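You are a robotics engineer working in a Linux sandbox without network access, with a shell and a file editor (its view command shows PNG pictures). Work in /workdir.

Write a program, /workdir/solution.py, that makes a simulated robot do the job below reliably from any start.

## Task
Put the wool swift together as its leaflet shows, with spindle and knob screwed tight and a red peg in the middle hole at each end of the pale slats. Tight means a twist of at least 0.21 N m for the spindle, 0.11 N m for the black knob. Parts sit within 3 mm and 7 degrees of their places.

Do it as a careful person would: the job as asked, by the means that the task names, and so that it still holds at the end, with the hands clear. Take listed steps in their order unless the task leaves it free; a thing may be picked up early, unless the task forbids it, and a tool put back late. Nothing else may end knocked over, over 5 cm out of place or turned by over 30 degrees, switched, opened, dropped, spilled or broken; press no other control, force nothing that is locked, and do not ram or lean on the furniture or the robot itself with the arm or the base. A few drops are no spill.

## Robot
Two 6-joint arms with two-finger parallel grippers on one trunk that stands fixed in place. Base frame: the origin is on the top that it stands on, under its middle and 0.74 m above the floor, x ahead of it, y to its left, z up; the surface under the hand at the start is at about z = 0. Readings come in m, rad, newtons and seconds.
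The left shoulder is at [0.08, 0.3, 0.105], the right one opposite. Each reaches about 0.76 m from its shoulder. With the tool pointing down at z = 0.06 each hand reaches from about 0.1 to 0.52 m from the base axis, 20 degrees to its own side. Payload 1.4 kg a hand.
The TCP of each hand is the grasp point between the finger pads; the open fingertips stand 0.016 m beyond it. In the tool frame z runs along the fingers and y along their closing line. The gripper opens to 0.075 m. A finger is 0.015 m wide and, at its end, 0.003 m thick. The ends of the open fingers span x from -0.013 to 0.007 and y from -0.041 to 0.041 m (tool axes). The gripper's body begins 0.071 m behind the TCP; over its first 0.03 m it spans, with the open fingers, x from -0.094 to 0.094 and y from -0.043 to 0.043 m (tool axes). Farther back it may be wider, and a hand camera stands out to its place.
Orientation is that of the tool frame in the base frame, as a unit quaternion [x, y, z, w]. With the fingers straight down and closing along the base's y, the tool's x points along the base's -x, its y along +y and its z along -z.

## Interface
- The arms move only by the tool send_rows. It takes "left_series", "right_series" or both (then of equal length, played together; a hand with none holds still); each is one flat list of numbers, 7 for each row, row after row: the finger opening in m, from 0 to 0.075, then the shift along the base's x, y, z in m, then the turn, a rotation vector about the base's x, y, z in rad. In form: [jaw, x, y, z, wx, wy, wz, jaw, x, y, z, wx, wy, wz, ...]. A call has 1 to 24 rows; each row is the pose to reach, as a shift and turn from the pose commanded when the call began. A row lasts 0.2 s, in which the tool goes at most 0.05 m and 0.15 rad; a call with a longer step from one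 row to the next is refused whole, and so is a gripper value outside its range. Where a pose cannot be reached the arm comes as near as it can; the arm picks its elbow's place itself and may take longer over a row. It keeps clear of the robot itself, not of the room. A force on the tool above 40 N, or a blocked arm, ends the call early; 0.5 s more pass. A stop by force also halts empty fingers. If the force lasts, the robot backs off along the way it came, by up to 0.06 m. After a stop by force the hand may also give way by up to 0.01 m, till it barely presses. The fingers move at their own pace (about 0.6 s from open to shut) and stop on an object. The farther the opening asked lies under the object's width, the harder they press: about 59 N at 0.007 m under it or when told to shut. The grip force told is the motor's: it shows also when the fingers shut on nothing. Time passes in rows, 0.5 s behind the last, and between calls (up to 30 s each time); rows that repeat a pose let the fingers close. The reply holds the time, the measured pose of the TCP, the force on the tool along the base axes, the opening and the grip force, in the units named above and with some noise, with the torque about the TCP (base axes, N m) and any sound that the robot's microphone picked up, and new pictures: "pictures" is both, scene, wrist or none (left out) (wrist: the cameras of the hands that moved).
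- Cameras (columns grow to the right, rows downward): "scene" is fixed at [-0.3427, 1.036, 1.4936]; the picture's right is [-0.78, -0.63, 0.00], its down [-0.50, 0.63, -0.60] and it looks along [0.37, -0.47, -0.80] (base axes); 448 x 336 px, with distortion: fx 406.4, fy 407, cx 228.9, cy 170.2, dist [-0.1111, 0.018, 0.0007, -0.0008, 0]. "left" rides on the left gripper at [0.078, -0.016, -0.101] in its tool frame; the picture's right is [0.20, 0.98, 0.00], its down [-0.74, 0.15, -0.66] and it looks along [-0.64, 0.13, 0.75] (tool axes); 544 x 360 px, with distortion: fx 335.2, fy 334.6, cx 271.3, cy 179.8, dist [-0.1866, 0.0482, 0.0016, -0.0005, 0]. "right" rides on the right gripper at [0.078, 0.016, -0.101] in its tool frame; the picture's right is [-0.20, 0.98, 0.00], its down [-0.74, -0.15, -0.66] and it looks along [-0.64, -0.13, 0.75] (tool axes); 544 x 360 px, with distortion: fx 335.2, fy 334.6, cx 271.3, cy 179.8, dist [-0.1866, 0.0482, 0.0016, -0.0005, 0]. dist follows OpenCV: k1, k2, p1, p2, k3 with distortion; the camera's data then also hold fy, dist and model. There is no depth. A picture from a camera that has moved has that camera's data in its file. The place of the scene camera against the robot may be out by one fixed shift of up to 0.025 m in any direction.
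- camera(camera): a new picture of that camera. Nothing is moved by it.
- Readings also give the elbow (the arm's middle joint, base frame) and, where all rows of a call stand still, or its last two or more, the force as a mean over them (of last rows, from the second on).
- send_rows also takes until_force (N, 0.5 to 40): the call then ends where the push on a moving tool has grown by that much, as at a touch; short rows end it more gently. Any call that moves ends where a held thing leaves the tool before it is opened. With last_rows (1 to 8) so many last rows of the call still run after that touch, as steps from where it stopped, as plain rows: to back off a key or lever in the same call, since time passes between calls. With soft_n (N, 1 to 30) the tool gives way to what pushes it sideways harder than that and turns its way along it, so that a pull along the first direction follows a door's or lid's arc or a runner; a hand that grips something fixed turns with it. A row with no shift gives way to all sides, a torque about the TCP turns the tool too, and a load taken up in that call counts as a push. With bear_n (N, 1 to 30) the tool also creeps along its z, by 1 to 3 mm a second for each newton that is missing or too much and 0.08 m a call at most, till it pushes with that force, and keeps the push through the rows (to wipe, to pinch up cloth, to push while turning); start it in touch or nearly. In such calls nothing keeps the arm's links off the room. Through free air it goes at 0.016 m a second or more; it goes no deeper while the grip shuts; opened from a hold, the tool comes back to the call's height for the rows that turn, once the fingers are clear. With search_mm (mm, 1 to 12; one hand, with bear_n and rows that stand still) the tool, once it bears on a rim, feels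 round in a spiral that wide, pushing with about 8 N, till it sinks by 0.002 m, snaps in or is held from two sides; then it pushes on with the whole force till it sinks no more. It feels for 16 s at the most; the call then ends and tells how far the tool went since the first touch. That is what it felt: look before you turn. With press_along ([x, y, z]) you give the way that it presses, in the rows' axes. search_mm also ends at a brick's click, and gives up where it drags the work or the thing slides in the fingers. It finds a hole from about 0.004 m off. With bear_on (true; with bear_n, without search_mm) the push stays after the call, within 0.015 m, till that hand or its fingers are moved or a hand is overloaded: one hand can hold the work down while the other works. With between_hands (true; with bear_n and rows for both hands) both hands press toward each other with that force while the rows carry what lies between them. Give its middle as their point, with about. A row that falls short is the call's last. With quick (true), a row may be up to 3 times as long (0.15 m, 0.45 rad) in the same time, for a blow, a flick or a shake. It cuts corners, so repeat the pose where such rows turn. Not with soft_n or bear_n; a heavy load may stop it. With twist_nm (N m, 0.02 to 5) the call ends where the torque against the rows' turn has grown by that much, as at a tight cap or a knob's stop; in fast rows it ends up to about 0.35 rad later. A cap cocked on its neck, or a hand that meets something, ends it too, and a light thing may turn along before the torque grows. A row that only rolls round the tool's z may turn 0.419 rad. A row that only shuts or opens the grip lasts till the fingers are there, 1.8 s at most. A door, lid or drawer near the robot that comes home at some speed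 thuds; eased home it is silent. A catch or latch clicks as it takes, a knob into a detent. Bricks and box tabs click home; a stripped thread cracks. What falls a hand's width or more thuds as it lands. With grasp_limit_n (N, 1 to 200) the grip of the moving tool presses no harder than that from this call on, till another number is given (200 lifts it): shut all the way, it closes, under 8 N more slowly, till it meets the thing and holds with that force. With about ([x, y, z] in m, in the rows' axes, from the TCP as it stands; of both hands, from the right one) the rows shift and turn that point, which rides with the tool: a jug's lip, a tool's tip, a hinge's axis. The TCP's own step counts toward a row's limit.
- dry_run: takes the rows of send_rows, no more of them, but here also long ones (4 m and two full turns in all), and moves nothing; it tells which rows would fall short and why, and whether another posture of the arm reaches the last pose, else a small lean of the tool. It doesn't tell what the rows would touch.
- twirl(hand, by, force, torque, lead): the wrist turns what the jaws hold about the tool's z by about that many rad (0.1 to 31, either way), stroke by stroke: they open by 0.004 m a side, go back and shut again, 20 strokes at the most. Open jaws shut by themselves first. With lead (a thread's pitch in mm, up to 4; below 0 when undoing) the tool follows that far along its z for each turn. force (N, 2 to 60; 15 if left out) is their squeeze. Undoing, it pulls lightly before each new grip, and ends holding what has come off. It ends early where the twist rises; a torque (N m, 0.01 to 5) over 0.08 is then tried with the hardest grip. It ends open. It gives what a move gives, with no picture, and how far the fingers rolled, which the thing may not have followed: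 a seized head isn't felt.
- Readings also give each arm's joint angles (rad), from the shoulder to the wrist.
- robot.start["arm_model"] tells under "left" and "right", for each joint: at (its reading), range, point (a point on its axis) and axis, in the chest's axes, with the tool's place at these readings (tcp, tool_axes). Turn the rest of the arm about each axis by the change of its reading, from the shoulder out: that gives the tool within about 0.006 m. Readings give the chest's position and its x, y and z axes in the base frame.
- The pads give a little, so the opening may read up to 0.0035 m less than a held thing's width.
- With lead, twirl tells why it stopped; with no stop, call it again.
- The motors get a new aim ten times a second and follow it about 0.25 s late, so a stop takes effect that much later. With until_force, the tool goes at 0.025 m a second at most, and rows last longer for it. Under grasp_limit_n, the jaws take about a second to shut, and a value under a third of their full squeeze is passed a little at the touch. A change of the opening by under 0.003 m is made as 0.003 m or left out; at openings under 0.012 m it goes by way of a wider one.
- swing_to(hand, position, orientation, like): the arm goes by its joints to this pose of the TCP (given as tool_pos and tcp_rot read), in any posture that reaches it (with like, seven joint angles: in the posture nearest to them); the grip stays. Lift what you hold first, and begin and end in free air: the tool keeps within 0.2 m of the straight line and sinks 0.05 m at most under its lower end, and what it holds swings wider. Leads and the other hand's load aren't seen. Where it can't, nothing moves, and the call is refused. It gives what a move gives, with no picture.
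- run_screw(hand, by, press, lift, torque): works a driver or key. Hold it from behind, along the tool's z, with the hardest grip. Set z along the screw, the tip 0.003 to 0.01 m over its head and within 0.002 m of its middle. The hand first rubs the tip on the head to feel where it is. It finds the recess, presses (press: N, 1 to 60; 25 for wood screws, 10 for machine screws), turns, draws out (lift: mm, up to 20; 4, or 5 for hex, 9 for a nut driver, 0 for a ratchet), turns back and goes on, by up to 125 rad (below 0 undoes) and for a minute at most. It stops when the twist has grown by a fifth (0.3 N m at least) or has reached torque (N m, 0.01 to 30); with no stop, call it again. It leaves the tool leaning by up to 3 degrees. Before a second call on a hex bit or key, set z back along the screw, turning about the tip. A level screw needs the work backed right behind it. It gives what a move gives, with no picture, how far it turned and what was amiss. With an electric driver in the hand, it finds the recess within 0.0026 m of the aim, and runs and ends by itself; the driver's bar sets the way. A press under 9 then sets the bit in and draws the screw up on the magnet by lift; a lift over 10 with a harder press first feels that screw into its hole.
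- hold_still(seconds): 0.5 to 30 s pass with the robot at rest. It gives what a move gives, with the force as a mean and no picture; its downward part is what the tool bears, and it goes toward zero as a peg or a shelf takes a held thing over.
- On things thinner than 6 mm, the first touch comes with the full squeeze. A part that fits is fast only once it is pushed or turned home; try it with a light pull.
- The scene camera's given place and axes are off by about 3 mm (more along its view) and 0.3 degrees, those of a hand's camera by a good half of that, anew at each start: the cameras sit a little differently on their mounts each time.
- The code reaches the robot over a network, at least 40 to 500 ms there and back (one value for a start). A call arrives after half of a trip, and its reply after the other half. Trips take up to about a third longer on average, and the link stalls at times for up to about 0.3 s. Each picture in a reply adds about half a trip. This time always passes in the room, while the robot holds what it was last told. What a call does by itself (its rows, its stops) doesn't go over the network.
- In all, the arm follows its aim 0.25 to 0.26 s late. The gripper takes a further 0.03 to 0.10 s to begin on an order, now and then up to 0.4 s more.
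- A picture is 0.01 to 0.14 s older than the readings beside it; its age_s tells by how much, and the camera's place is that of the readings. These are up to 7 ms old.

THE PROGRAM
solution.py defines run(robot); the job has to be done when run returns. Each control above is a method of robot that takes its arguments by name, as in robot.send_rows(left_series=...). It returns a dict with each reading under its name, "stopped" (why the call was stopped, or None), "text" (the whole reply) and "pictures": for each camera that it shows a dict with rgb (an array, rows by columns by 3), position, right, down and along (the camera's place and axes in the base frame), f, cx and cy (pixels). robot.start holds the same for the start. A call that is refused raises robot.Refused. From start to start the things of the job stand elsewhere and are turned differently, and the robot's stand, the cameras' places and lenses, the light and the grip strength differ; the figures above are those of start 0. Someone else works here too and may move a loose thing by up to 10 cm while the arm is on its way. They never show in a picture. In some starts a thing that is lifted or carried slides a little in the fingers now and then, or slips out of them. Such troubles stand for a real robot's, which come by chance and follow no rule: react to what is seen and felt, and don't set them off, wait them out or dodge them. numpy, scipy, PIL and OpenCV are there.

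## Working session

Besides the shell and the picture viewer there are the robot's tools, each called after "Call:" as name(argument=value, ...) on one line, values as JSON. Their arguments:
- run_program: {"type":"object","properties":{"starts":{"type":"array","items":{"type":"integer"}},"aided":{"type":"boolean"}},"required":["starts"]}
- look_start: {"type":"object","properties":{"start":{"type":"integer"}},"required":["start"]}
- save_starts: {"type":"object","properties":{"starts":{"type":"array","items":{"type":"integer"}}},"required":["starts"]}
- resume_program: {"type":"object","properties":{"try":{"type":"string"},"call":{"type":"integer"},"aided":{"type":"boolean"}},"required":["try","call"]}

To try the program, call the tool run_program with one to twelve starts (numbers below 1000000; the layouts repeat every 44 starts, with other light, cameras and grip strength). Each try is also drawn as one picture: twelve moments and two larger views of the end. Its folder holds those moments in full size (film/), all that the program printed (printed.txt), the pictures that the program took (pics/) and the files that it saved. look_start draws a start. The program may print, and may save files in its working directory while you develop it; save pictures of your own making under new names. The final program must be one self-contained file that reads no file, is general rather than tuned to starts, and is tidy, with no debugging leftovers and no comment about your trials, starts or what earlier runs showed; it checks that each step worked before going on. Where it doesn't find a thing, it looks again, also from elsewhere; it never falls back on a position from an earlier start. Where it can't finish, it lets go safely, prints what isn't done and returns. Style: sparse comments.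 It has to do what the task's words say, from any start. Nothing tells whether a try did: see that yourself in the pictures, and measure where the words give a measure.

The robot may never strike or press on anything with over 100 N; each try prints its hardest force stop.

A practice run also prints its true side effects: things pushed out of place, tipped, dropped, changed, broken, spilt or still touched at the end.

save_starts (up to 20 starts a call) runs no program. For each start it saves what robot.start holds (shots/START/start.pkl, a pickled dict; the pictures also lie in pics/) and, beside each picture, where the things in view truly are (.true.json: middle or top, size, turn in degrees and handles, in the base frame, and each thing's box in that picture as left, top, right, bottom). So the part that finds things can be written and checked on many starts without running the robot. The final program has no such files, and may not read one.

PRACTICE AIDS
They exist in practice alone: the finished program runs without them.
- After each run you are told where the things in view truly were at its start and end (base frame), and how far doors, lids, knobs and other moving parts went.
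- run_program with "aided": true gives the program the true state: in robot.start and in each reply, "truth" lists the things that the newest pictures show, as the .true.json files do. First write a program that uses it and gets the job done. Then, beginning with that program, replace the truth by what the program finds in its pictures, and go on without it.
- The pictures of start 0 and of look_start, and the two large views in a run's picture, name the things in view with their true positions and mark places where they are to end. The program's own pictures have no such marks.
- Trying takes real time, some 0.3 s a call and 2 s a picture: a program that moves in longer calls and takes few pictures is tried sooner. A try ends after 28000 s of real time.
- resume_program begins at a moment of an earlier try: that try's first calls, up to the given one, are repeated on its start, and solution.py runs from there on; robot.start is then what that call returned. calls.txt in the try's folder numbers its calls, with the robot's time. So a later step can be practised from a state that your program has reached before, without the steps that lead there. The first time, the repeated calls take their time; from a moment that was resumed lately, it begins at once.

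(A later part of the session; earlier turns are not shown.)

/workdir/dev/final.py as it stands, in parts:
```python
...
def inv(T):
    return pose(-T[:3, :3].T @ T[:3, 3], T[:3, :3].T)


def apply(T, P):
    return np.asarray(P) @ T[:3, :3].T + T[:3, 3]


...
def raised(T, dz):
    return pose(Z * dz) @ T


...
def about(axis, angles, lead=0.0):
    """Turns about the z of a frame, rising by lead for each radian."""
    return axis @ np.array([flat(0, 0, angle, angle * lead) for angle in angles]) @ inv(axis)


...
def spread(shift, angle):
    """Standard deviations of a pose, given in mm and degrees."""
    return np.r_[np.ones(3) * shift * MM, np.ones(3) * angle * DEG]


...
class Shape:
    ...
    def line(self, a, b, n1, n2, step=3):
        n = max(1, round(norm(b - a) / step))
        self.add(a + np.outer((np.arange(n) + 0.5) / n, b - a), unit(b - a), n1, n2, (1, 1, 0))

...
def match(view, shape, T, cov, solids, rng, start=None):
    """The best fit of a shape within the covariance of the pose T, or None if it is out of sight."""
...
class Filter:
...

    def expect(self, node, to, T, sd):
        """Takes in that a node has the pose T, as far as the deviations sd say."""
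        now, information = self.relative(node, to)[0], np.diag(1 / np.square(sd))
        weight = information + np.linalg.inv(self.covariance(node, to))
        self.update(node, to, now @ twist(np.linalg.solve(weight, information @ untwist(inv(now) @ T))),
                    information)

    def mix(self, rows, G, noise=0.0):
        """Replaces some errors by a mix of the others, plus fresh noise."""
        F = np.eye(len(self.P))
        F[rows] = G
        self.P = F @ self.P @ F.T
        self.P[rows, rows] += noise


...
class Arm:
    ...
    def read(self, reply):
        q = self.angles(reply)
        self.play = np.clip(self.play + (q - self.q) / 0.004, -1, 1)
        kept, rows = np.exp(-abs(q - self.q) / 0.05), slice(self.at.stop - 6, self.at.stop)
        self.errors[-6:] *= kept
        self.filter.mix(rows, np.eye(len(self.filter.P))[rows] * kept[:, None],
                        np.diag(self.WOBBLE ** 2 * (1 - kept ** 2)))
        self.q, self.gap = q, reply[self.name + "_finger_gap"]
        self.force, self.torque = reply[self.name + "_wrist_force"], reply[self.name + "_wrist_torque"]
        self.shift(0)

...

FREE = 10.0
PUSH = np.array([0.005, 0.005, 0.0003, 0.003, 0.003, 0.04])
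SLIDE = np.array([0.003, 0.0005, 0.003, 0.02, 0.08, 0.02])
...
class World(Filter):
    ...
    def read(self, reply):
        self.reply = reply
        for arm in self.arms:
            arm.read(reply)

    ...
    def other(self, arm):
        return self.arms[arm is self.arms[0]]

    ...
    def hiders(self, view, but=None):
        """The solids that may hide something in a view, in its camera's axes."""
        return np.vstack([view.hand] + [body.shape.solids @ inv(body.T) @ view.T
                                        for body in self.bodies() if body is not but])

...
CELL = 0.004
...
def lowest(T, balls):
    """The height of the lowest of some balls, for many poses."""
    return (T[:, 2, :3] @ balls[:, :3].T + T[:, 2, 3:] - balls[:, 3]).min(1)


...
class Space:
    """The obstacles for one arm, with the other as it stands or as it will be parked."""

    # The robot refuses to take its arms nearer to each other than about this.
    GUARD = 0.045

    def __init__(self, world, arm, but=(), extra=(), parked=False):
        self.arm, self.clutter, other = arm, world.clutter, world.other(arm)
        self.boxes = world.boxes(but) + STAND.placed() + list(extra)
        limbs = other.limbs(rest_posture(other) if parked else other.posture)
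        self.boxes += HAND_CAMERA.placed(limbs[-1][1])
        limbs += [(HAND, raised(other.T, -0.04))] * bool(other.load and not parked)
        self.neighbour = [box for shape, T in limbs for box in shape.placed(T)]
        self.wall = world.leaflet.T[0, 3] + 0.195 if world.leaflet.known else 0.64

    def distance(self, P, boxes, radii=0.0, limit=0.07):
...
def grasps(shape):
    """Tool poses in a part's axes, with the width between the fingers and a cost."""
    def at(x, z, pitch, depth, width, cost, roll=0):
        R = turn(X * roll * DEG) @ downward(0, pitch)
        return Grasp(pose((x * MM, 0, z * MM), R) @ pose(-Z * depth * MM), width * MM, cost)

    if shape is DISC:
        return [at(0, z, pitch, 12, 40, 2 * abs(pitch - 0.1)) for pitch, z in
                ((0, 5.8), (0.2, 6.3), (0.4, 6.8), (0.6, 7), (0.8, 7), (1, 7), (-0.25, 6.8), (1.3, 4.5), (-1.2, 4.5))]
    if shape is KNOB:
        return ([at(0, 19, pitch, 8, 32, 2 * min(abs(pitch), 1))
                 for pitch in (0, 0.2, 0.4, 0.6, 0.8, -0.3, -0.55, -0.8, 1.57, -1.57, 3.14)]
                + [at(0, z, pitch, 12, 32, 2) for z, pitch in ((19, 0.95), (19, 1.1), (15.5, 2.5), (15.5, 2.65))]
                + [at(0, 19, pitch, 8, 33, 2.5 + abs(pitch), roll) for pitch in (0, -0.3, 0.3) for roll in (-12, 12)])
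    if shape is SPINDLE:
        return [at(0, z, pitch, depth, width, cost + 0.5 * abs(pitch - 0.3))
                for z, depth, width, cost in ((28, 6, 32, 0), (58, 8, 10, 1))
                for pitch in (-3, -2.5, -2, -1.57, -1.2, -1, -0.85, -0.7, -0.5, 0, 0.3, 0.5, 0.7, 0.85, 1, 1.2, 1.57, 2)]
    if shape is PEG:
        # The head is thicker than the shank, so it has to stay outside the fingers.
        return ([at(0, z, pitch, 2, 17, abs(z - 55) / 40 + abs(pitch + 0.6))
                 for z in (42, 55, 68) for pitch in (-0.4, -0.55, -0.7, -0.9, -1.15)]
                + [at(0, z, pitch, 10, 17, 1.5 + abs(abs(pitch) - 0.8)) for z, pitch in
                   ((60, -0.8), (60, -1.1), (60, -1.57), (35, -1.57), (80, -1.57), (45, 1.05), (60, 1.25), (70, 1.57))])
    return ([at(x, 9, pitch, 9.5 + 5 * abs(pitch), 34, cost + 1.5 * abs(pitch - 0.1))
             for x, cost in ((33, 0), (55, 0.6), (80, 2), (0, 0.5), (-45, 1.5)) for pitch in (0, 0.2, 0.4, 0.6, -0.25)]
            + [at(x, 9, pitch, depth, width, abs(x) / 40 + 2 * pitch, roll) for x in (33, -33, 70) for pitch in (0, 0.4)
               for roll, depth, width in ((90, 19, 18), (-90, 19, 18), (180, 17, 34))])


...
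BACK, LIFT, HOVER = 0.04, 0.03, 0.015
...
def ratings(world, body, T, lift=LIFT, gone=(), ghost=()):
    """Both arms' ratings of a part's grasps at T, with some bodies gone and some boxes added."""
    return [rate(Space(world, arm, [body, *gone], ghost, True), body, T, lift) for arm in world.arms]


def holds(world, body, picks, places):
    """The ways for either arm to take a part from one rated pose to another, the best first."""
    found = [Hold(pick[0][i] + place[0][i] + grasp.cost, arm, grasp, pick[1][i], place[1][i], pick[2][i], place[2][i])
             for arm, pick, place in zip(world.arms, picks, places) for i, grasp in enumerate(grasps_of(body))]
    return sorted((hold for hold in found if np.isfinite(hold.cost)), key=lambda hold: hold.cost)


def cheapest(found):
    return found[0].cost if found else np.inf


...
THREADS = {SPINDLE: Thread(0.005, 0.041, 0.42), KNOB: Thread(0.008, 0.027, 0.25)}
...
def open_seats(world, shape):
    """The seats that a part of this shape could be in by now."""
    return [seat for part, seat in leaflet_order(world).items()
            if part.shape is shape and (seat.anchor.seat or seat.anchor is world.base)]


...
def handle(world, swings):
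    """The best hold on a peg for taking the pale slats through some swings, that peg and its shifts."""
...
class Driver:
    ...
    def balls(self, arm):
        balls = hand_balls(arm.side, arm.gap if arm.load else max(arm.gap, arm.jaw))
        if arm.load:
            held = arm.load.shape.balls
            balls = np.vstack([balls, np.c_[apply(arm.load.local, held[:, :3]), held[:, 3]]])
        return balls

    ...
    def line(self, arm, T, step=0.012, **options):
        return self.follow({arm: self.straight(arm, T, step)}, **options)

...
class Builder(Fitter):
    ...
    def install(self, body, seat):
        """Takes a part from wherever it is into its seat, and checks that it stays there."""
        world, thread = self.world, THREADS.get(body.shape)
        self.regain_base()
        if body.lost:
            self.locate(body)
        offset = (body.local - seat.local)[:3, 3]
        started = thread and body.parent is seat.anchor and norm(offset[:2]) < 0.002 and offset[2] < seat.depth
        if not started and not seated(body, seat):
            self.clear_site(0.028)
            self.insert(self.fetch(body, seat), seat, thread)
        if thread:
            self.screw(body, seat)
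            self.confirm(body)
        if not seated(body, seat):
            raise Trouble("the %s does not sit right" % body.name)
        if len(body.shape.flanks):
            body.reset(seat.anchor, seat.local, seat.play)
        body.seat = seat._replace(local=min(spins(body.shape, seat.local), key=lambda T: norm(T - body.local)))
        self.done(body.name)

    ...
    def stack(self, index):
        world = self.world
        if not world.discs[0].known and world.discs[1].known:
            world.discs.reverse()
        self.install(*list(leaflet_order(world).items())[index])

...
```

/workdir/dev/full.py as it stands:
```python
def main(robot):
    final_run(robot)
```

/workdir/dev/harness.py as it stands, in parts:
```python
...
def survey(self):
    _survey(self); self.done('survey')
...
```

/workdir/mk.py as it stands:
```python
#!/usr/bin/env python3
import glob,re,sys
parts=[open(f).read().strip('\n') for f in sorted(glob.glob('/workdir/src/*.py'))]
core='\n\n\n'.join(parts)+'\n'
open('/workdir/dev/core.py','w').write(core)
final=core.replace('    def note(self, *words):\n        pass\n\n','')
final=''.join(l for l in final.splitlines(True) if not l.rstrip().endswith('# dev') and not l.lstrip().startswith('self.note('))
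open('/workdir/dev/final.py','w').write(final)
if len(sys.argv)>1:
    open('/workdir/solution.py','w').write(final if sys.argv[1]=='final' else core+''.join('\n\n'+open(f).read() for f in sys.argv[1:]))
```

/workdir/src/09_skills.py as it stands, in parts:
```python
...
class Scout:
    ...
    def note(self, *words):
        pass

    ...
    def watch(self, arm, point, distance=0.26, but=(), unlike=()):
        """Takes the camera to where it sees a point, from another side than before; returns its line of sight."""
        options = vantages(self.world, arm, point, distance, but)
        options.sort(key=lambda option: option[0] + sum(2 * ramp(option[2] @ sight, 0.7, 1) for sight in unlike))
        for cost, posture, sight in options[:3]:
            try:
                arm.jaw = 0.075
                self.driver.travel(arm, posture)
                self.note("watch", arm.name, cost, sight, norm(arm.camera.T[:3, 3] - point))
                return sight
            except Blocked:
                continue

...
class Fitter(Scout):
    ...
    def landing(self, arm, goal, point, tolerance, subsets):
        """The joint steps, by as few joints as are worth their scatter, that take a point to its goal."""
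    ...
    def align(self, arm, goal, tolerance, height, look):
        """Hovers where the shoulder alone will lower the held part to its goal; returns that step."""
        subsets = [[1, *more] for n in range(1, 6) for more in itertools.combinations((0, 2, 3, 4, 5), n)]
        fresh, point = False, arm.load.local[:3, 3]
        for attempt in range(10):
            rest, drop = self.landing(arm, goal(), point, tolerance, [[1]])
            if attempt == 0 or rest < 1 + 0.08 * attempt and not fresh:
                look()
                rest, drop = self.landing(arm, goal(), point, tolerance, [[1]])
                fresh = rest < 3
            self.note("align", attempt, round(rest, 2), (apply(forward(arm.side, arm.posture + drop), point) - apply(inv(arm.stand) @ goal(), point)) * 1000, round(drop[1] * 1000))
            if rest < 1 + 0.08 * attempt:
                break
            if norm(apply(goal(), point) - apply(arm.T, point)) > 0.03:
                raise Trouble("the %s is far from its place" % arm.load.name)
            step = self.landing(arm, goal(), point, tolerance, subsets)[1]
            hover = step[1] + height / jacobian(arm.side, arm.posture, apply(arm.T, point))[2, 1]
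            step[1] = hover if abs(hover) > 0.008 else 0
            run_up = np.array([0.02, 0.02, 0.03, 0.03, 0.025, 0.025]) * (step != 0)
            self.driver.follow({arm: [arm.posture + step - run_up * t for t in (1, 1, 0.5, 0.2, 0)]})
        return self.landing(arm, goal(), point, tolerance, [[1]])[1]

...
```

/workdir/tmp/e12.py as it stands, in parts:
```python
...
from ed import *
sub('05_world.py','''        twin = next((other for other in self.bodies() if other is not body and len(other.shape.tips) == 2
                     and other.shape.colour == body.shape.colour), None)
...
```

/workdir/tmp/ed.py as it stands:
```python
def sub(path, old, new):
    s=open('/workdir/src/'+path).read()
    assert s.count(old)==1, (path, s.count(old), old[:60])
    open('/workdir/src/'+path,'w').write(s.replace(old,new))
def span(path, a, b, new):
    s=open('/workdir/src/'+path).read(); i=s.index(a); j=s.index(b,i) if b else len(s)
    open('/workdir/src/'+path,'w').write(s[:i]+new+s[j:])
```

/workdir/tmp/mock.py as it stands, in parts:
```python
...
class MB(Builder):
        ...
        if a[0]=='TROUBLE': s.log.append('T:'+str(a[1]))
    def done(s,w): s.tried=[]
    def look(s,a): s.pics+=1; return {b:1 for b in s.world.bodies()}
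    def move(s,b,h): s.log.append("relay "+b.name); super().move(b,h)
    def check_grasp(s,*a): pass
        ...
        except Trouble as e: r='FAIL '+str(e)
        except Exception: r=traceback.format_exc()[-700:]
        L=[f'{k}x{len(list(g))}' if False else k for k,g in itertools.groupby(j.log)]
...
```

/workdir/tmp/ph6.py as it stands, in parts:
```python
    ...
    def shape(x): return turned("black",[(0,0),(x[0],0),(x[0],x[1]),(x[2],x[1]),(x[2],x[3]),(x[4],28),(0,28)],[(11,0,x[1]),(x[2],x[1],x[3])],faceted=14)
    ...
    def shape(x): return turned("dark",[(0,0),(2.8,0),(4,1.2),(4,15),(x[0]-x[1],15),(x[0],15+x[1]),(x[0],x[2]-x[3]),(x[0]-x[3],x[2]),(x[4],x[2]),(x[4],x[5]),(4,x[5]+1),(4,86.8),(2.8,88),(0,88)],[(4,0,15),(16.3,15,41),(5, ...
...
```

```bash
cd /workdir; grep -v " v[0-9]* [lr] \| tighten\|  turned\| align\| seen\| sink\| settle" runs/029_start62/dbg.txt | cut -c1-150 | head -60
```

```text
311   740 watch left 1.087 [ 0.4   0.53 -0.75] 0.3379
312   740 search knob True [340.12 376.6   28.  ] [ 0.  0. -1.] [np.float64(2.7), np.float64(1.8)]
313   747 watch left 1.1418 [ 0.61 -0.25 -0.75] 0.2167
314   747 search knob True [339.6  379.36  28.  ] [-0. -0. -1.] [np.float64(5.0)]
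314   747 fetch knob inf 11.6076
317   785 flip knob [0.81 0.63]
321   791 grip 0.0301 0.032
332   812 watch left 1.1551 [ 0.4   0.53 -0.75] 0.342
333   812 search knob True [188.07 536.84  15.69] [-0.  1. -0.] [np.float64(2.6)]
334   820 watch left 1.1237 [ 0.61 -0.25 -0.75] 0.2201
335   820 search knob True [187.9  537.31  15.69] [ 0.  1. -0.] [np.float64(5.3)]
335   820 fetch knob inf 5.9918
337   841 flip knob [0.7 0.4]
342   848 grip 0.03 0.032
352   871 fetch knob 0.4053 inf
352   871 hold left [-1.59  0.   26.84] 0.2 0.052
354   875 flip knob [0.85 0.31]
358   882 grip 0.0301 0.032
363   894 watch right 2.0543 [ 0.52  0.73 -0.44] 0.3408
370   902 entry [-0.01 -0.32  0.18] [-2.3  2.2 -1.6]
373   909 start thread 22
380   931 stroke 3.1 [-0.18  0.06  7.43] [2.81 1.08 2.13] [296.32 135.14] 155.2202
388   947 stroke 3.1 [-0.21  0.    6.79] [0.89 0.2  0.17] [296.11 135.52] 155.0198
395   961 stroke 3.1 [-0.12 -0.03  6.12] [ 1.2   0.69 -0.5 ] [296.15 134.84] 155.0595
402   976 stroke 3.1 [-0.09 -0.11  5.48] [-0.4   1.01 -0.11] [295.97 134.77] 154.7478
409   991 stroke 3.1 [-0.19 -0.16  4.81] [ 1.13 -0.02  0.16] [295.54 134.63] 154.7831
416  1005 stroke 3.1 [-0.12 -0.19  4.12] [-0.27  0.56 -0.37] [295.55 134.56] 154.6811
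423  1020 stroke 3.1 [-0.11 -0.22  3.4 ] [-1.03 -1.05  0.14] [295.  134.4] 154.5279
430  1034 stroke 3.1 [-0.03 -0.22  2.69] [1.34 0.48 0.17] [294.5 133.6] 154.186
437  1049 stroke 3.1 [-0.04 -0.29  2.15] [0.25 1.26 0.43] [293.88 131.88] 153.5899
444  1064 stroke 3.1 [-0.03 -0.34  1.54] [ 0.4   1.37 -1.1 ] [292.95 130.63] 153.2929
451  1079 stroke 3.1 [-0.03 -0.34  0.92] [-0.44 -1.74 -0.11] [292.89 131.4 ] 153.2777
468  1106 stroke 3.1 [-0.1  -0.3   0.18] [-0.34  0.71 -0.13] [292.89 131.44] 153.0548
480  1125 watch left 1.0807 [ 0.53 -0.4  -0.75] 0.2419
481  1125 placed knob [-0.32 -0.09  0.46] 0.2817 125.027
481  1125 DONE knob
481  1125 bas[292,131,0] peg[312,-142,10] peg[306,-82,10] peg[369,-135,10] peg[362,-75,10] blo[308,-112,0] lea[495,140,6]
481  1125 CHECKPOINT 481 481
483  1132 real 647 cpu 96
```

View /workdir/runs/029_start62/film.png

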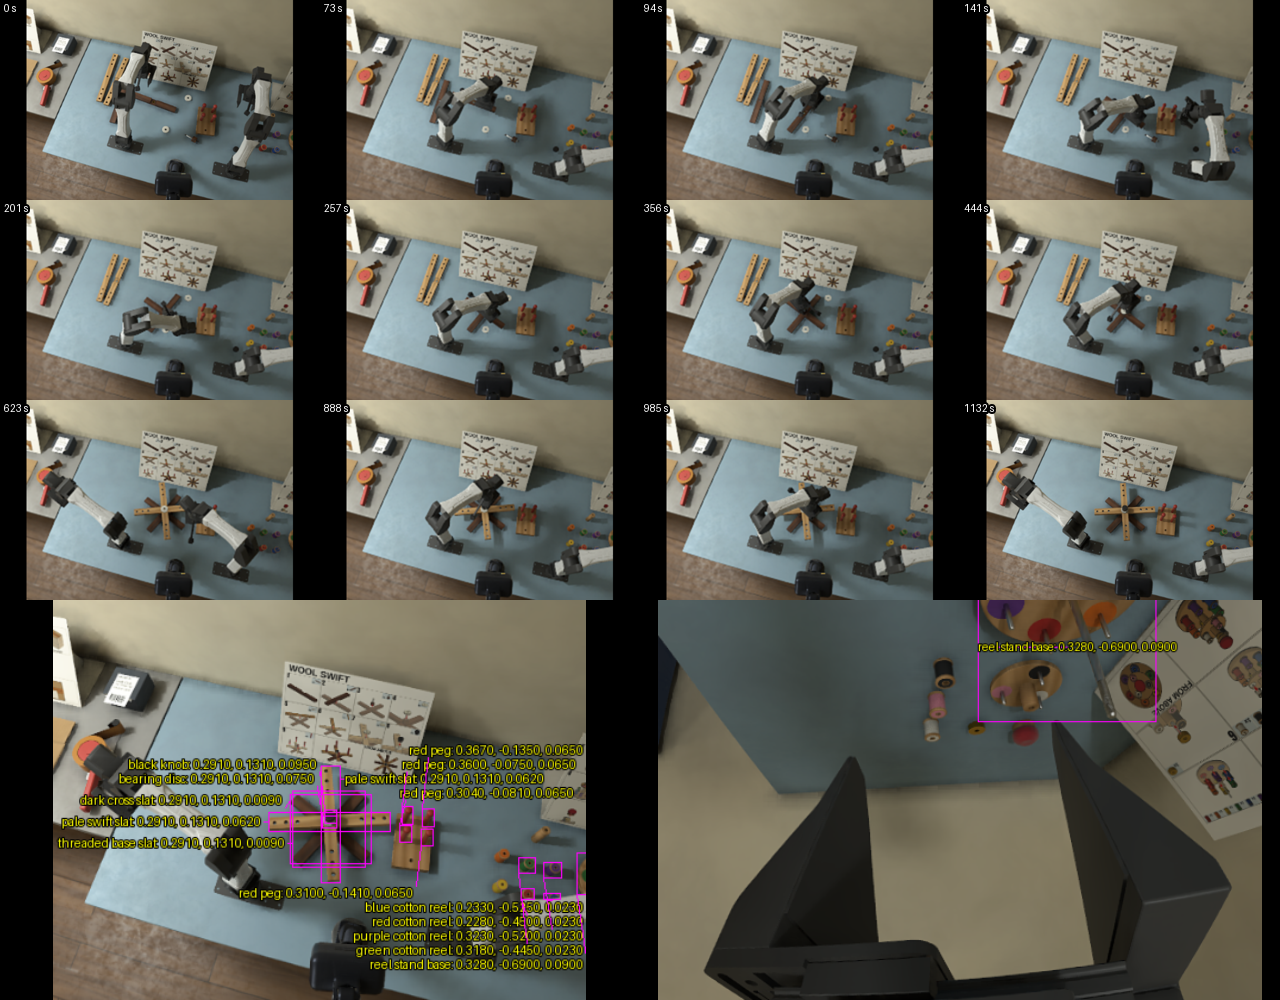

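```bash
cd /workdir; ./mk.py; awk 'length>120 {print FILENAME":"FNR": "$0}' src/*.py | grep -v "self.note("; cat src/02_kin.py; cat > tmp/unused.py <<'EOF'
import ast,collections,re
s=open('/workdir/dev/final.py').read(); t=ast.parse(s)
words=collections.Counter(re.findall(r'[A-Za-z_]\w*',s))
for n in ast.walk(t):
    if isinstance(n,(ast.FunctionDef,ast.ClassDef)) and words[n.name]<2 and not n.name.startswith('__'): print('def',n.name)
    if isinstance(n,ast.Attribute) and isinstance(n.ctx,ast.Store) and not any(isinstance(m,ast.Attribute) and m.attr==n.attr and isinstance(m.ctx,ast.Load) for m in ast.walk(t)): print('attr',n.attr,n.lineno)
    if isinstance(n,ast.FunctionDef):
        loads={m.id for m in ast.walk(n) if isinstance(m,ast.Name) and isinstance(m.ctx,ast.Load)}
        for m in ast.walk(n):
            if isinstance(m,ast.Name) and isinstance(m.ctx,ast.Store) and m.id not in loads and m.id!='_': print('local',n.name,m.id)
        for a in n.args.args:
            if a.arg not in loads and a.arg!='self': print('arg',n.name,a.arg)
for n in t.body:
    for m in ast.walk(n) if isinstance(n,(ast.Assign,ast.Import,ast.ImportFrom)) else []:
        nm=m.id if isinstance(m,ast.Name) else (m.asname or m.name) if isinstance(m,ast.alias) else None
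        if nm and words[nm]<2: print('global',nm)
EOF
python3 tmp/unused.py
```

```text
src/03_shapes.py:105:         i = np.flatnonzero(((low < np.float32(middle + size)[:, None]) & (high > np.float32(middle - size)[:, None])).all(0))
src/06_find.py:5: TABLE = np.stack(np.meshgrid(np.arange(-0.06, 0.76, CELL), np.arange(-0.72, 0.84, CELL), [0], indexing="ij"), -1)[:, :, 0]
src/06_find.py:128:     fits = [match(view, body.shape, inv(view.T) @ T, np.diag(spread(0.5, 0.5) ** 2), world.hiders(view, body), world.rng)
src/07_plan.py:171:                 for pitch in (-3, -2.5, -2, -1.57, -1.2, -1, -0.85, -0.7, -0.5, 0, 0.3, 0.5, 0.7, 0.85, 1, 1.2, 1.57, 2)]
src/07z_site.py:182:                 onward = cheapest(holds(world, body, ratings(world, body, spots[i] @ rest, LIFT, earlier, ghost), goals))
src/07z_site.py:183:                 options += [(way.cost + min(onward, 60 + 10 * (1 - rest[2, 2])) + costs[i] / 2, way) for way in ways[:1]]
src/07z_site.py:199:     offsets = [((inv(seat.anchor.T @ seat.local) @ body.T)[:3, 3], seat.depth) for seat in open_seats(world, body.shape)]
src/09_skills.py:331:                 sight = self.watch(world.other(arm), mouth, 0.26, [anchor, world.base, world.cross, world.spindle], sights)
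src/10_task.py:242:             hold, peg, shifts = handle(world, about(world.spindle.T, np.linspace(0, angle, 3 + int(abs(angle) / 0.035))))
src/10_task.py:289:                     self.driver.line(arm, raised(arm.T, -lowest(arm.T[None], self.driver.balls(arm))[0]), until_force=15)

# ---------------------------------------------------------------- arm kinematics
# Joints: azimuth, shoulder, elbow, wrist pitch, wrist swing, roll. All zero is the
# upper arm upright, the forearm level and the tool pointing down.

SIDES = {"left": 1, "right": -1}
AXES = np.array([Z, Y, Y, Y, X, Z])
LINKS = np.array([(0.02, 0, 0.045), (0, 0, 0.264), (0.245, 0, 0.06), (0, 0, -0.074),
                  (0, 0, 0), (-0.044, 0, -0.1663)])
DOWN = np.diag([-1.0, 1, -1])
LOW = np.array([-2.58, -1.535, -1.535, -3.106, -1.535, -2.059])
HIGH = np.array([2.58, 2.059, 1.483, -0.035, 1.535, 2.059])


def foot(side):
    return np.array([0.06, 0.3 * side, 0.06])


def frames(side, q):
    """The frames before each joint and of the tool, for one or many postures."""
    q = np.asarray(q)
    F = np.zeros(q.shape[:-1] + (7, 4, 4))
    F[..., 0, :, :] = pose(foot(side))
    for i in range(6):
        K = np.cross(np.eye(3), AXES[i])
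        a = q[..., i, None, None]
        R = F[..., i, :3, :3] @ (np.eye(3) + np.sin(a) * K + (1 - np.cos(a)) * (K @ K))
        F[..., i + 1, :3, :3] = R @ DOWN if i == 5 else R
        F[..., i + 1, :3, 3] = F[..., i, :3, 3] + R @ LINKS[i]
    F[..., 3, 3] = 1
    return F


def forward(side, q):
    return frames(side, q)[..., 6, :, :]


def inverse(side, T):
    """The posture for one or many tool poses; not a number where there is none."""
    R = T[..., :3, :3] @ DOWN
    w = T[..., :3, 3] - R @ LINKS[5] - foot(side)
    azimuth = np.arctan2(w[..., 1], w[..., 0])
    c, s = np.cos(azimuth)[..., None], np.sin(azimuth)[..., None]
    ahead, across = c * R[..., 0, :] + s * R[..., 1, :], c * R[..., 1, :] - s * R[..., 0, :]
    pitch = np.arctan2(ahead[..., 2], R[..., 2, 2])
    r = np.hypot(w[..., 0], w[..., 1]) - 0.02 + 0.074 * np.sin(pitch)
    z = w[..., 2] - 0.045 + 0.074 * np.cos(pitch)
    d, upper, fore = np.hypot(r, z), 0.264, norm(LINKS[2])
    with np.errstate(invalid="ignore"):
        shoulder = np.arctan2(r, z) - np.arccos((d * d + upper ** 2 - fore ** 2) / (2 * d * upper))
    slope = np.arctan2(r - upper * np.sin(shoulder), z - upper * np.cos(shoulder))
    slope = slope - np.arctan2(0.245, 0.06)
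    return np.stack([azimuth, shoulder, slope - shoulder, pitch - slope,
                     -np.arcsin(np.clip(across[..., 2], -1, 1)),
                     np.arctan2(across[..., 0], across[..., 1])], -1)


def leeway(q):
    """How far the nearest joint is from its end."""
    return np.nan_to_num(np.minimum(q - LOW, HIGH - q), nan=-9).min(-1)


def jacobian(side, q, point):
    """Motion of a point on the tool, and its turn, for each joint."""
    F = frames(side, q)[:6]
    axes = np.einsum("nij,nj->ni", F[:, :3, :3], AXES)
    return np.c_[np.cross(axes, point - F[:, :3, 3]), axes].T


def downward(yaw, pitch=0.0):
    """Tool axes: closing across the heading yaw, the fingers leaning along it by pitch."""
    return turn(Z * yaw) @ turn(-Y * pitch) @ DOWN

def expect
local watch cost
local align drop
local align drop
local install world
attr force 777
global FREE
```

```bash
cd /workdir; cat > tmp/e18.py <<'EOF'
from ed import *
span('05_world.py','    def expect(','    def mix(','')
sub('05_world.py','FREE = 10.0\n','')
sub('05_world.py','''        self.q, self.gap = q, reply[self.name + "_finger_gap"]
        self.force, self.torque = reply[self.name + "_wrist_force"], reply[self.name + "_wrist_torque"]
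''','''        self.q, self.gap, self.torque = q, reply[self.name + "_finger_gap"], reply[self.name + "_wrist_torque"]
        self.force = reply[self.name + "_wrist_force"]  # dev
''')
sub('09_skills.py','for cost, posture, sight in options[:3]:','for _, posture, sight in options[:3]:')
sub('09_skills.py','self.note("watch", arm.name, cost, sight,','self.note("watch", arm.name, _, sight,')
sub('09_skills.py','''            rest, drop = self.landing(arm, goal(), point, tolerance, [[1]])
            if attempt == 0''','''            rest, _ = self.landing(arm, goal(), point, tolerance, [[1]])
            if attempt == 0''')
sub('09_skills.py','''                rest, drop = self.landing(arm, goal(), point, tolerance, [[1]])''','''                rest, _ = self.landing(arm, goal(), point, tolerance, [[1]])''')
sub('09_skills.py','arm.posture + drop), point) - apply(inv(arm.stand) @ goal(), point)) * 1000, round(drop[1] * 1000))','arm.posture + _), point) - apply(inv(arm.stand) @ goal(), point)) * 1000, round(_[1] * 1000))')
sub('10_task.py','        world, thread = self.world, THREADS.get(body.shape)\n','        thread = THREADS.get(body.shape)\n')
sub('03_shapes.py','''        i = np.flatnonzero(((low < np.float32(middle + size)[:, None]) & (high > np.float32(middle - size)[:, None])).all(0))
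''','''        least, most = np.float32([middle - size, middle + size])[..., None]
        i = np.flatnonzero(((low < most) & (high > least)).all(0))
''')
sub('06_find.py','''TABLE = np.stack(np.meshgrid(np.arange(-0.06, 0.76, CELL), np.arange(-0.72, 0.84, CELL), [0], indexing="ij"), -1)[:, :, 0]''',
'''TABLE = np.stack(np.broadcast_arrays(np.arange(-0.06, 0.76, CELL)[:, None], np.arange(-0.72, 0.84, CELL), 0), -1)''')
sub('06_find.py','''    fits = [match(view, body.shape, inv(view.T) @ T, np.diag(spread(0.5, 0.5) ** 2), world.hiders(view, body), world.rng)
            for T in poses]
''','''    cov, hiders = np.diag(spread(0.5, 0.5) ** 2), world.hiders(view, body)
    fits = [match(view, body.shape, inv(view.T) @ T, cov, hiders, world.rng) for T in poses]
''')
sub('07_plan.py','''                for z, depth, width, cost in ((28, 6, 32, 0), (58, 8, 10, 1))
                for pitch in (-3,''','''                for z, depth, width, cost in ((28, 6, 32, 0), (58, 8, 10, 1)) for pitch in
                (-3,''')
sub('07z_site.py','''                onward = cheapest(holds(world, body, ratings(world, body, spots[i] @ rest, LIFT, earlier, ghost), goals))
                options += [(way.cost + min(onward, 60 + 10 * (1 - rest[2, 2])) + costs[i] / 2, way) for way in ways[:1]]
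''','''                regrasps = ratings(world, body, spots[i] @ rest, LIFT, earlier, ghost)
                onward = cheapest(holds(world, body, regrasps, goals))
                cost = min(onward, 70 - 10 * rest[2, 2]) + costs[i] / 2
                options += [(way.cost + cost, way) for way in ways[:1]]
''')
sub('07z_site.py','''    offsets = [((inv(seat.anchor.T @ seat.local) @ body.T)[:3, 3], seat.depth) for seat in open_seats(world, body.shape)]
''','''    offsets = [((inv(seat.anchor.T @ seat.local) @ body.T)[:3, 3], seat.depth)
               for seat in open_seats(world, body.shape)]
''')
sub('09_skills.py','''                sight = self.watch(world.other(arm), mouth, 0.26, [anchor, world.base, world.cross, world.spindle], sights)
''','''                sight = self.watch(world.other(arm), mouth, but=[anchor, world.base, world.cross, world.spindle],
                                   unlike=sights)
''')
sub('10_task.py','''            hold, peg, shifts = handle(world, about(world.spindle.T, np.linspace(0, angle, 3 + int(abs(angle) / 0.035))))
''','''            angles = np.linspace(0, angle, 3 + int(abs(angle) / 0.035))
            hold, peg, shifts = handle(world, about(world.spindle.T, angles))
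''')
sub('10_task.py','''                    self.driver.line(arm, raised(arm.T, -lowest(arm.T[None], self.driver.balls(arm))[0]), until_force=15)
''','''                    height = lowest(arm.T[None], self.driver.balls(arm))[0]
                    self.driver.line(arm, raised(arm.T, -height), until_force=15)
''')
sub('07_plan.py','''    GUARD = 0.045
''','''    GUARD = 0.045
    # The leaflet leans on the wall and so tells where it is; while it has not been seen, the arms keep short.
    BEHIND_LEAFLET, SHORT = 0.195, 0.64
''')
sub('07_plan.py','world.leaflet.T[0, 3] + 0.195 if world.leaflet.known else 0.64','world.leaflet.T[0, 3] + self.BEHIND_LEAFLET if world.leaflet.known else self.SHORT')
EOF
cd tmp; python3 e18.py; cd ..; ./mk.py; python3 tmp/unused.py; awk 'length>120' dev/final.py; sed -n '/^def stopover/,/^def open_seats/p' src/07z_site.py; cd tmp; export OMP_NUM_THREADS=1; (python3 mock.py 11 15 16 19 20 23 > m1.txt 2>&1 &); python3 mock.py 24 25 26 27 28 30 > m2.txt 2>&1; sleep 20; cut -c1-200 m1.txt m2.txt
```

```text
def stopover(world, body, site, height=0.0):
    """A free place on the table from which a part can go on to its seat: the cost, and the way to just over it."""
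    poses, order, shape = laid_out(world, site), leaflet_order(world), body.shape
    parts = [part for part in poses if part.shape is not PEG or part is body]
    earlier = [part for part in parts[:parts.index(body)] if not part.seat]
    ghost = [box for part in earlier for box in part.shape.placed(poses[part])]
    picks = takings(world, body)
    places = seatings(world, body, poses[body], order.get(body), earlier, ghost)
    space = Space(world, world.arms[0], [body], [box for part in parts for box in part.shape.placed(poses[part])], True)
    maps, options = [distance_map(space, z) for z in (0.008, 0.06)], []
    toppled = body.T[2, 2] < shape.rests[0][2, 2] - 0.1 > 0.8
    releases = shape.rests + shape.tips if toppled or shape is PEG else shape.rests[:1]
    for release in sorted(releases, key=lambda release: -shape.settled(release)[2, 2]):
        rest, goals = shape.settled(release), places
        if toppled and rest[2, 2] < body.T[2, 2] - 0.3:
            break
        spots, costs = free_spots(world, shape, release, maps, (picks, places))
        costs += 6 * any(release is tip for tip in shape.tips)
        wanted = 15 if len(shape.flanks) and abs(release[2, 2]) > 0.99 else 40
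        for i in np.argsort(costs + world.rng.uniform(0, 1.5, len(spots)))[:5 * wanted]:
            if np.isinf(costs[i]) or not wanted:
                break
            puts = ratings(world, body, raised(spots[i] @ release, height))
            ways = holds(world, body, picks, puts)
            if ways or toppled:
                regrasps = ratings(world, body, spots[i] @ rest, LIFT, earlier, ghost)
                onward = cheapest(holds(world, body, regrasps, goals))
                cost = min(onward, 70 - 10 * rest[2, 2]) + costs[i] / 2
                options += [(way.cost + cost, way) for way in ways[:1]]
                wanted -= bool(ways)
                if toppled:
                    places = [(np.minimum(place[0], put[0] + onward + RELAY), *place[1:])
                              for place, put in zip(places, puts)]
    return min(options, key=lambda option: option[0], default=(np.inf, None))


def open_seats(world, shape):
11 Traceback (most recent call last):
  File "/workdir/tmp/mock.py", line 72, in <module>
    with contextlib.redirect_stdout(sys.stdout if VERB or os.environ.get("B") else io.StringIO()): j.build(); j.retire()
                                                                                                   ~~~~~~~^^
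  File "/workdir/dev/core.py", line 2546, in build
    self.survey()
    ~~~~~~~~~~~^^
  File "/workdir/dev/core.py", line 1882, in survey
    world.gauge(world.develop(arm, driver.robot.start["pictures"][arm.name]))
                                   ^^^^^^^^^^^^
AttributeError: 'MD' object has no attribute 'robot'
 0s rows 0 pics 0 []
15 Traceback (most recent call last):
  File "/workdir/tmp/mock.py", line 72, in <module>
    with contextlib.redirect_stdout(sys.stdout if VERB or os.environ.get("B") else io.StringIO()): j.build(); j.retire()
                                                                                                   ~~~~~~~^^
  File "/workdir/dev/core.py", line 2546, in build
    self.survey()
    ~~~~~~~~~~~^^
  File "/workdir/dev/core.py", line 1882, in survey
    world.gauge(world.develop(arm, driver.robot.start["pictures"][arm.name]))
                                   ^^^^^^^^^^^^
AttributeError: 'MD' object has no attribute 'robot'
 0s rows 0 pics 0 []
16 Traceback (most recent call last):
  File "/workdir/tmp/mock.py", line 72, in <module>
    with contextlib.redirect_stdout(sys.stdout if VERB or os.environ.get("B") else io.StringIO()): j.build(); j.retire()
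                                                                                                   ~~~~~~~^^
  File "/workdir/dev/core.py", line 2546, in build
    self.survey()
    ~~~~~~~~~~~^^
  File "/workdir/dev/core.py", line 1882, in survey
    world.gauge(world.develop(arm, driver.robot.start["pictures"][arm.name]))
                                   ^^^^^^^^^^^^
AttributeError: 'MD' object has no attribute 'robot'
 0s rows 0 pics 0 []
19 Traceback (most recent call last):
  File "/workdir/tmp/mock.py", line 72, in <module>
    with contextlib.redirect_stdout(sys.stdout if VERB or os.environ.get("B") else io.StringIO()): j.build(); j.retire()
                                                                                                   ~~~~~~~^^
  File "/workdir/dev/core.py", line 2546, in build
    self.survey()
    ~~~~~~~~~~~^^
  File "/workdir/dev/core.py", line 1882, in survey
    world.gauge(world.develop(arm, driver.robot.start["pictures"][arm.name]))
                                   ^^^^^^^^^^^^
AttributeError: 'MD' object has no attribute 'robot'
 0s rows 0 pics 0 []
20 Traceback (most recent call last):
  File "/workdir/tmp/mock.py", line 72, in <module>
    with contextlib.redirect_stdout(sys.stdout if VERB or os.environ.get("B") else io.StringIO()): j.build(); j.retire()
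                                                                                                   ~~~~~~~^^
  File "/workdir/dev/core.py", line 2546, in build
    self.survey()
    ~~~~~~~~~~~^^
  File "/workdir/dev/core.py", line 1882, in survey
    world.gauge(world.develop(arm, driver.robot.start["pictures"][arm.name]))
                                   ^^^^^^^^^^^^
AttributeError: 'MD' object has no attribute 'robot'
 0s rows 0 pics 0 []
Traceback (most recent call last):
  File "/workdir/tmp/mock.py", line 66, in <module>
    if s.isdigit(): w=truth_world(int(s)); fill(w)
                      ~~~~~~~~~~~^^^^^^^^
  File "/workdir/tmp/tw.py", line 6, in truth_world
    w=World(pickle.load(open(f'shots/{s}/start.pkl','rb'))); T=things(s); w.trace=[]
                        ~~~~^^^^^^^^^^^^^^^^^^^^^^^^^^^^^
FileNotFoundError: [Errno 2] No such file or directory: 'shots/23/start.pkl'
24 Traceback (most recent call last):
  File "/workdir/tmp/mock.py", line 72, in <module>
    with contextlib.redirect_stdout(sys.stdout if VERB or os.environ.get("B") else io.StringIO()): j.build(); j.retire()
                                                                                                   ~~~~~~~^^
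  File "/workdir/dev/core.py", line 2546, in build
    self.survey()
    ~~~~~~~~~~~^^
  File "/workdir/dev/core.py", line 1882, in survey
    world.gauge(world.develop(arm, driver.robot.start["pictures"][arm.name]))
                                   ^^^^^^^^^^^^
AttributeError: 'MD' object has no attribute 'robot'
 0s rows 0 pics 0 []
25 Traceback (most recent call last):
  File "/workdir/tmp/mock.py", line 72, in <module>
    with contextlib.redirect_stdout(sys.stdout if VERB or os.environ.get("B") else io.StringIO()): j.build(); j.retire()
                                                                                                   ~~~~~~~^^
  File "/workdir/dev/core.py", line 2546, in build
    self.survey()
    ~~~~~~~~~~~^^
  File "/workdir/dev/core.py", line 1882, in survey
    world.gauge(world.develop(arm, driver.robot.start["pictures"][arm.name]))
                                   ^^^^^^^^^^^^
AttributeError: 'MD' object has no attribute 'robot'
 0s rows 0 pics 0 []
26 Traceback (most recent call last):
  File "/workdir/tmp/mock.py", line 72, in <module>
    with contextlib.redirect_stdout(sys.stdout if VERB or os.environ.get("B") else io.StringIO()): j.build(); j.retire()
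                                                                                                   ~~~~~~~^^
  File "/workdir/dev/core.py", line 2546, in build
    self.survey()
    ~~~~~~~~~~~^^
  File "/workdir/dev/core.py", line 1882, in survey
    world.gauge(world.develop(arm, driver.robot.start["pictures"][arm.name]))
                                   ^^^^^^^^^^^^
AttributeError: 'MD' object has no attribute 'robot'
 0s rows 0 pics 0 []
27 Traceback (most recent call last):
  File "/workdir/tmp/mock.py", line 72, in <module>
    with contextlib.redirect_stdout(sys.stdout if VERB or os.environ.get("B") else io.StringIO()): j.build(); j.retire()
                                                                                                   ~~~~~~~^^
  File "/workdir/dev/core.py", line 2546, in build
    self.survey()
    ~~~~~~~~~~~^^
  File "/workdir/dev/core.py", line 1882, in survey
    world.gauge(world.develop(arm, driver.robot.start["pictures"][arm.name]))
                                   ^^^^^^^^^^^^
AttributeError: 'MD' object has no attribute 'robot'
 0s rows 0 pics 0 []
28 Traceback (most recent call last):
  File "/workdir/tmp/mock.py", line 72, in <module>
    with contextlib.redirect_stdout(sys.stdout if VERB or os.environ.get("B") else io.StringIO()): j.build(); j.retire()
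                                                                                                   ~~~~~~~^^
  File "/workdir/dev/core.py", line 2546, in build
    self.survey()
    ~~~~~~~~~~~^^
  File "/workdir/dev/core.py", line 1882, in survey
    world.gauge(world.develop(arm, driver.robot.start["pictures"][arm.name]))
                                   ^^^^^^^^^^^^
AttributeError: 'MD' object has no attribute 'robot'
 0s rows 0 pics 0 []
30 Traceback (most recent call last):
  File "/workdir/tmp/mock.py", line 72, in <module>
    with contextlib.redirect_stdout(sys.stdout if VERB or os.environ.get("B") else io.StringIO()): j.build(); j.retire()
                                                                                                   ~~~~~~~^^
  File "/workdir/dev/core.py", line 2546, in build
    self.survey()
    ~~~~~~~~~~~^^
  File "/workdir/dev/core.py", line 1882, in survey
    world.gauge(world.develop(arm, driver.robot.start["pictures"][arm.name]))
                                   ^^^^^^^^^^^^
AttributeError: 'MD' object has no attribute 'robot'
 0s rows 0 pics 0 []
```

```bash
cd /workdir/tmp; python3 - <<'EOF'
from ed import *
sub('07z_site.py','toppled = body.T[2, 2] < shape.rests[0][2, 2] - 0.1 > 0.8','toppled = body.T[2, 2] < 0.9 < shape.rests[0][2, 2]')
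sub('07z_site.py','''                if toppled:
                    places''','''                if toppled:
                    # Such a place serves in turn as a goal for the ways of lying that are worse.
                    places''')
s=open('mock.py').read().replace("    def done(s,w): s.tried=[]\n","    def done(s,w): s.tried=[]\n    def survey(s): pass\n").replace("traceback.format_exc()[-700:]","traceback.format_exc()[-250:]")
open('mock.py','w').write(s)
EOF
cd ..; ./mk.py dev/harness.py dev/full.py; cd tmp; export OMP_NUM_THREADS=1; (python3 mock.py 11 15 16 19 20 67 > m1.txt 2>&1 &); python3 mock.py 24 25 26 27 28 30 > m2.txt 2>&1; sleep 20; cut -c1-200 m1.txt m2.txt
```

```text
11 ok 53s rows 2579 pics 122 ['noview', 'relay spindle', 'noview', '9strokes', 'noview', '13strokes', 'noview']
15 ok 60s rows 2764 pics 135 ['relay spindle', '9strokes', 'noview', '13strokes']
16 ok 54s rows 2605 pics 129 ['relay spindle', '9strokes', 'noview', '13strokes', 'noview']
19 ok 57s rows 2744 pics 131 ['relay spindle', '9strokes', 'noview', '13strokes', 'noview']
20 ok 50s rows 2687 pics 129 ['noview', '9strokes', 'noview', '13strokes']
24 ok 37s rows 2526 pics 128 ['9strokes', 'noview', '13strokes', 'noview']
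25 ok 43s rows 2450 pics 121 ['noview', '9strokes', 'noview', '13strokes', 'noview']
26 ok 59s rows 2574 pics 122 ['noview', '9strokes', 'noview', '13strokes', 'noview']
27 ok 28s rows 2568 pics 121 ['noview', '9strokes', 'noview', '13strokes', 'noview']
28 ok 52s rows 2634 pics 126 ['9strokes', 'noview', '13strokes', 'noview']
30 ok 60s rows 2698 pics 124 ['9strokes', 'noview', '13strokes', 'noview']
```

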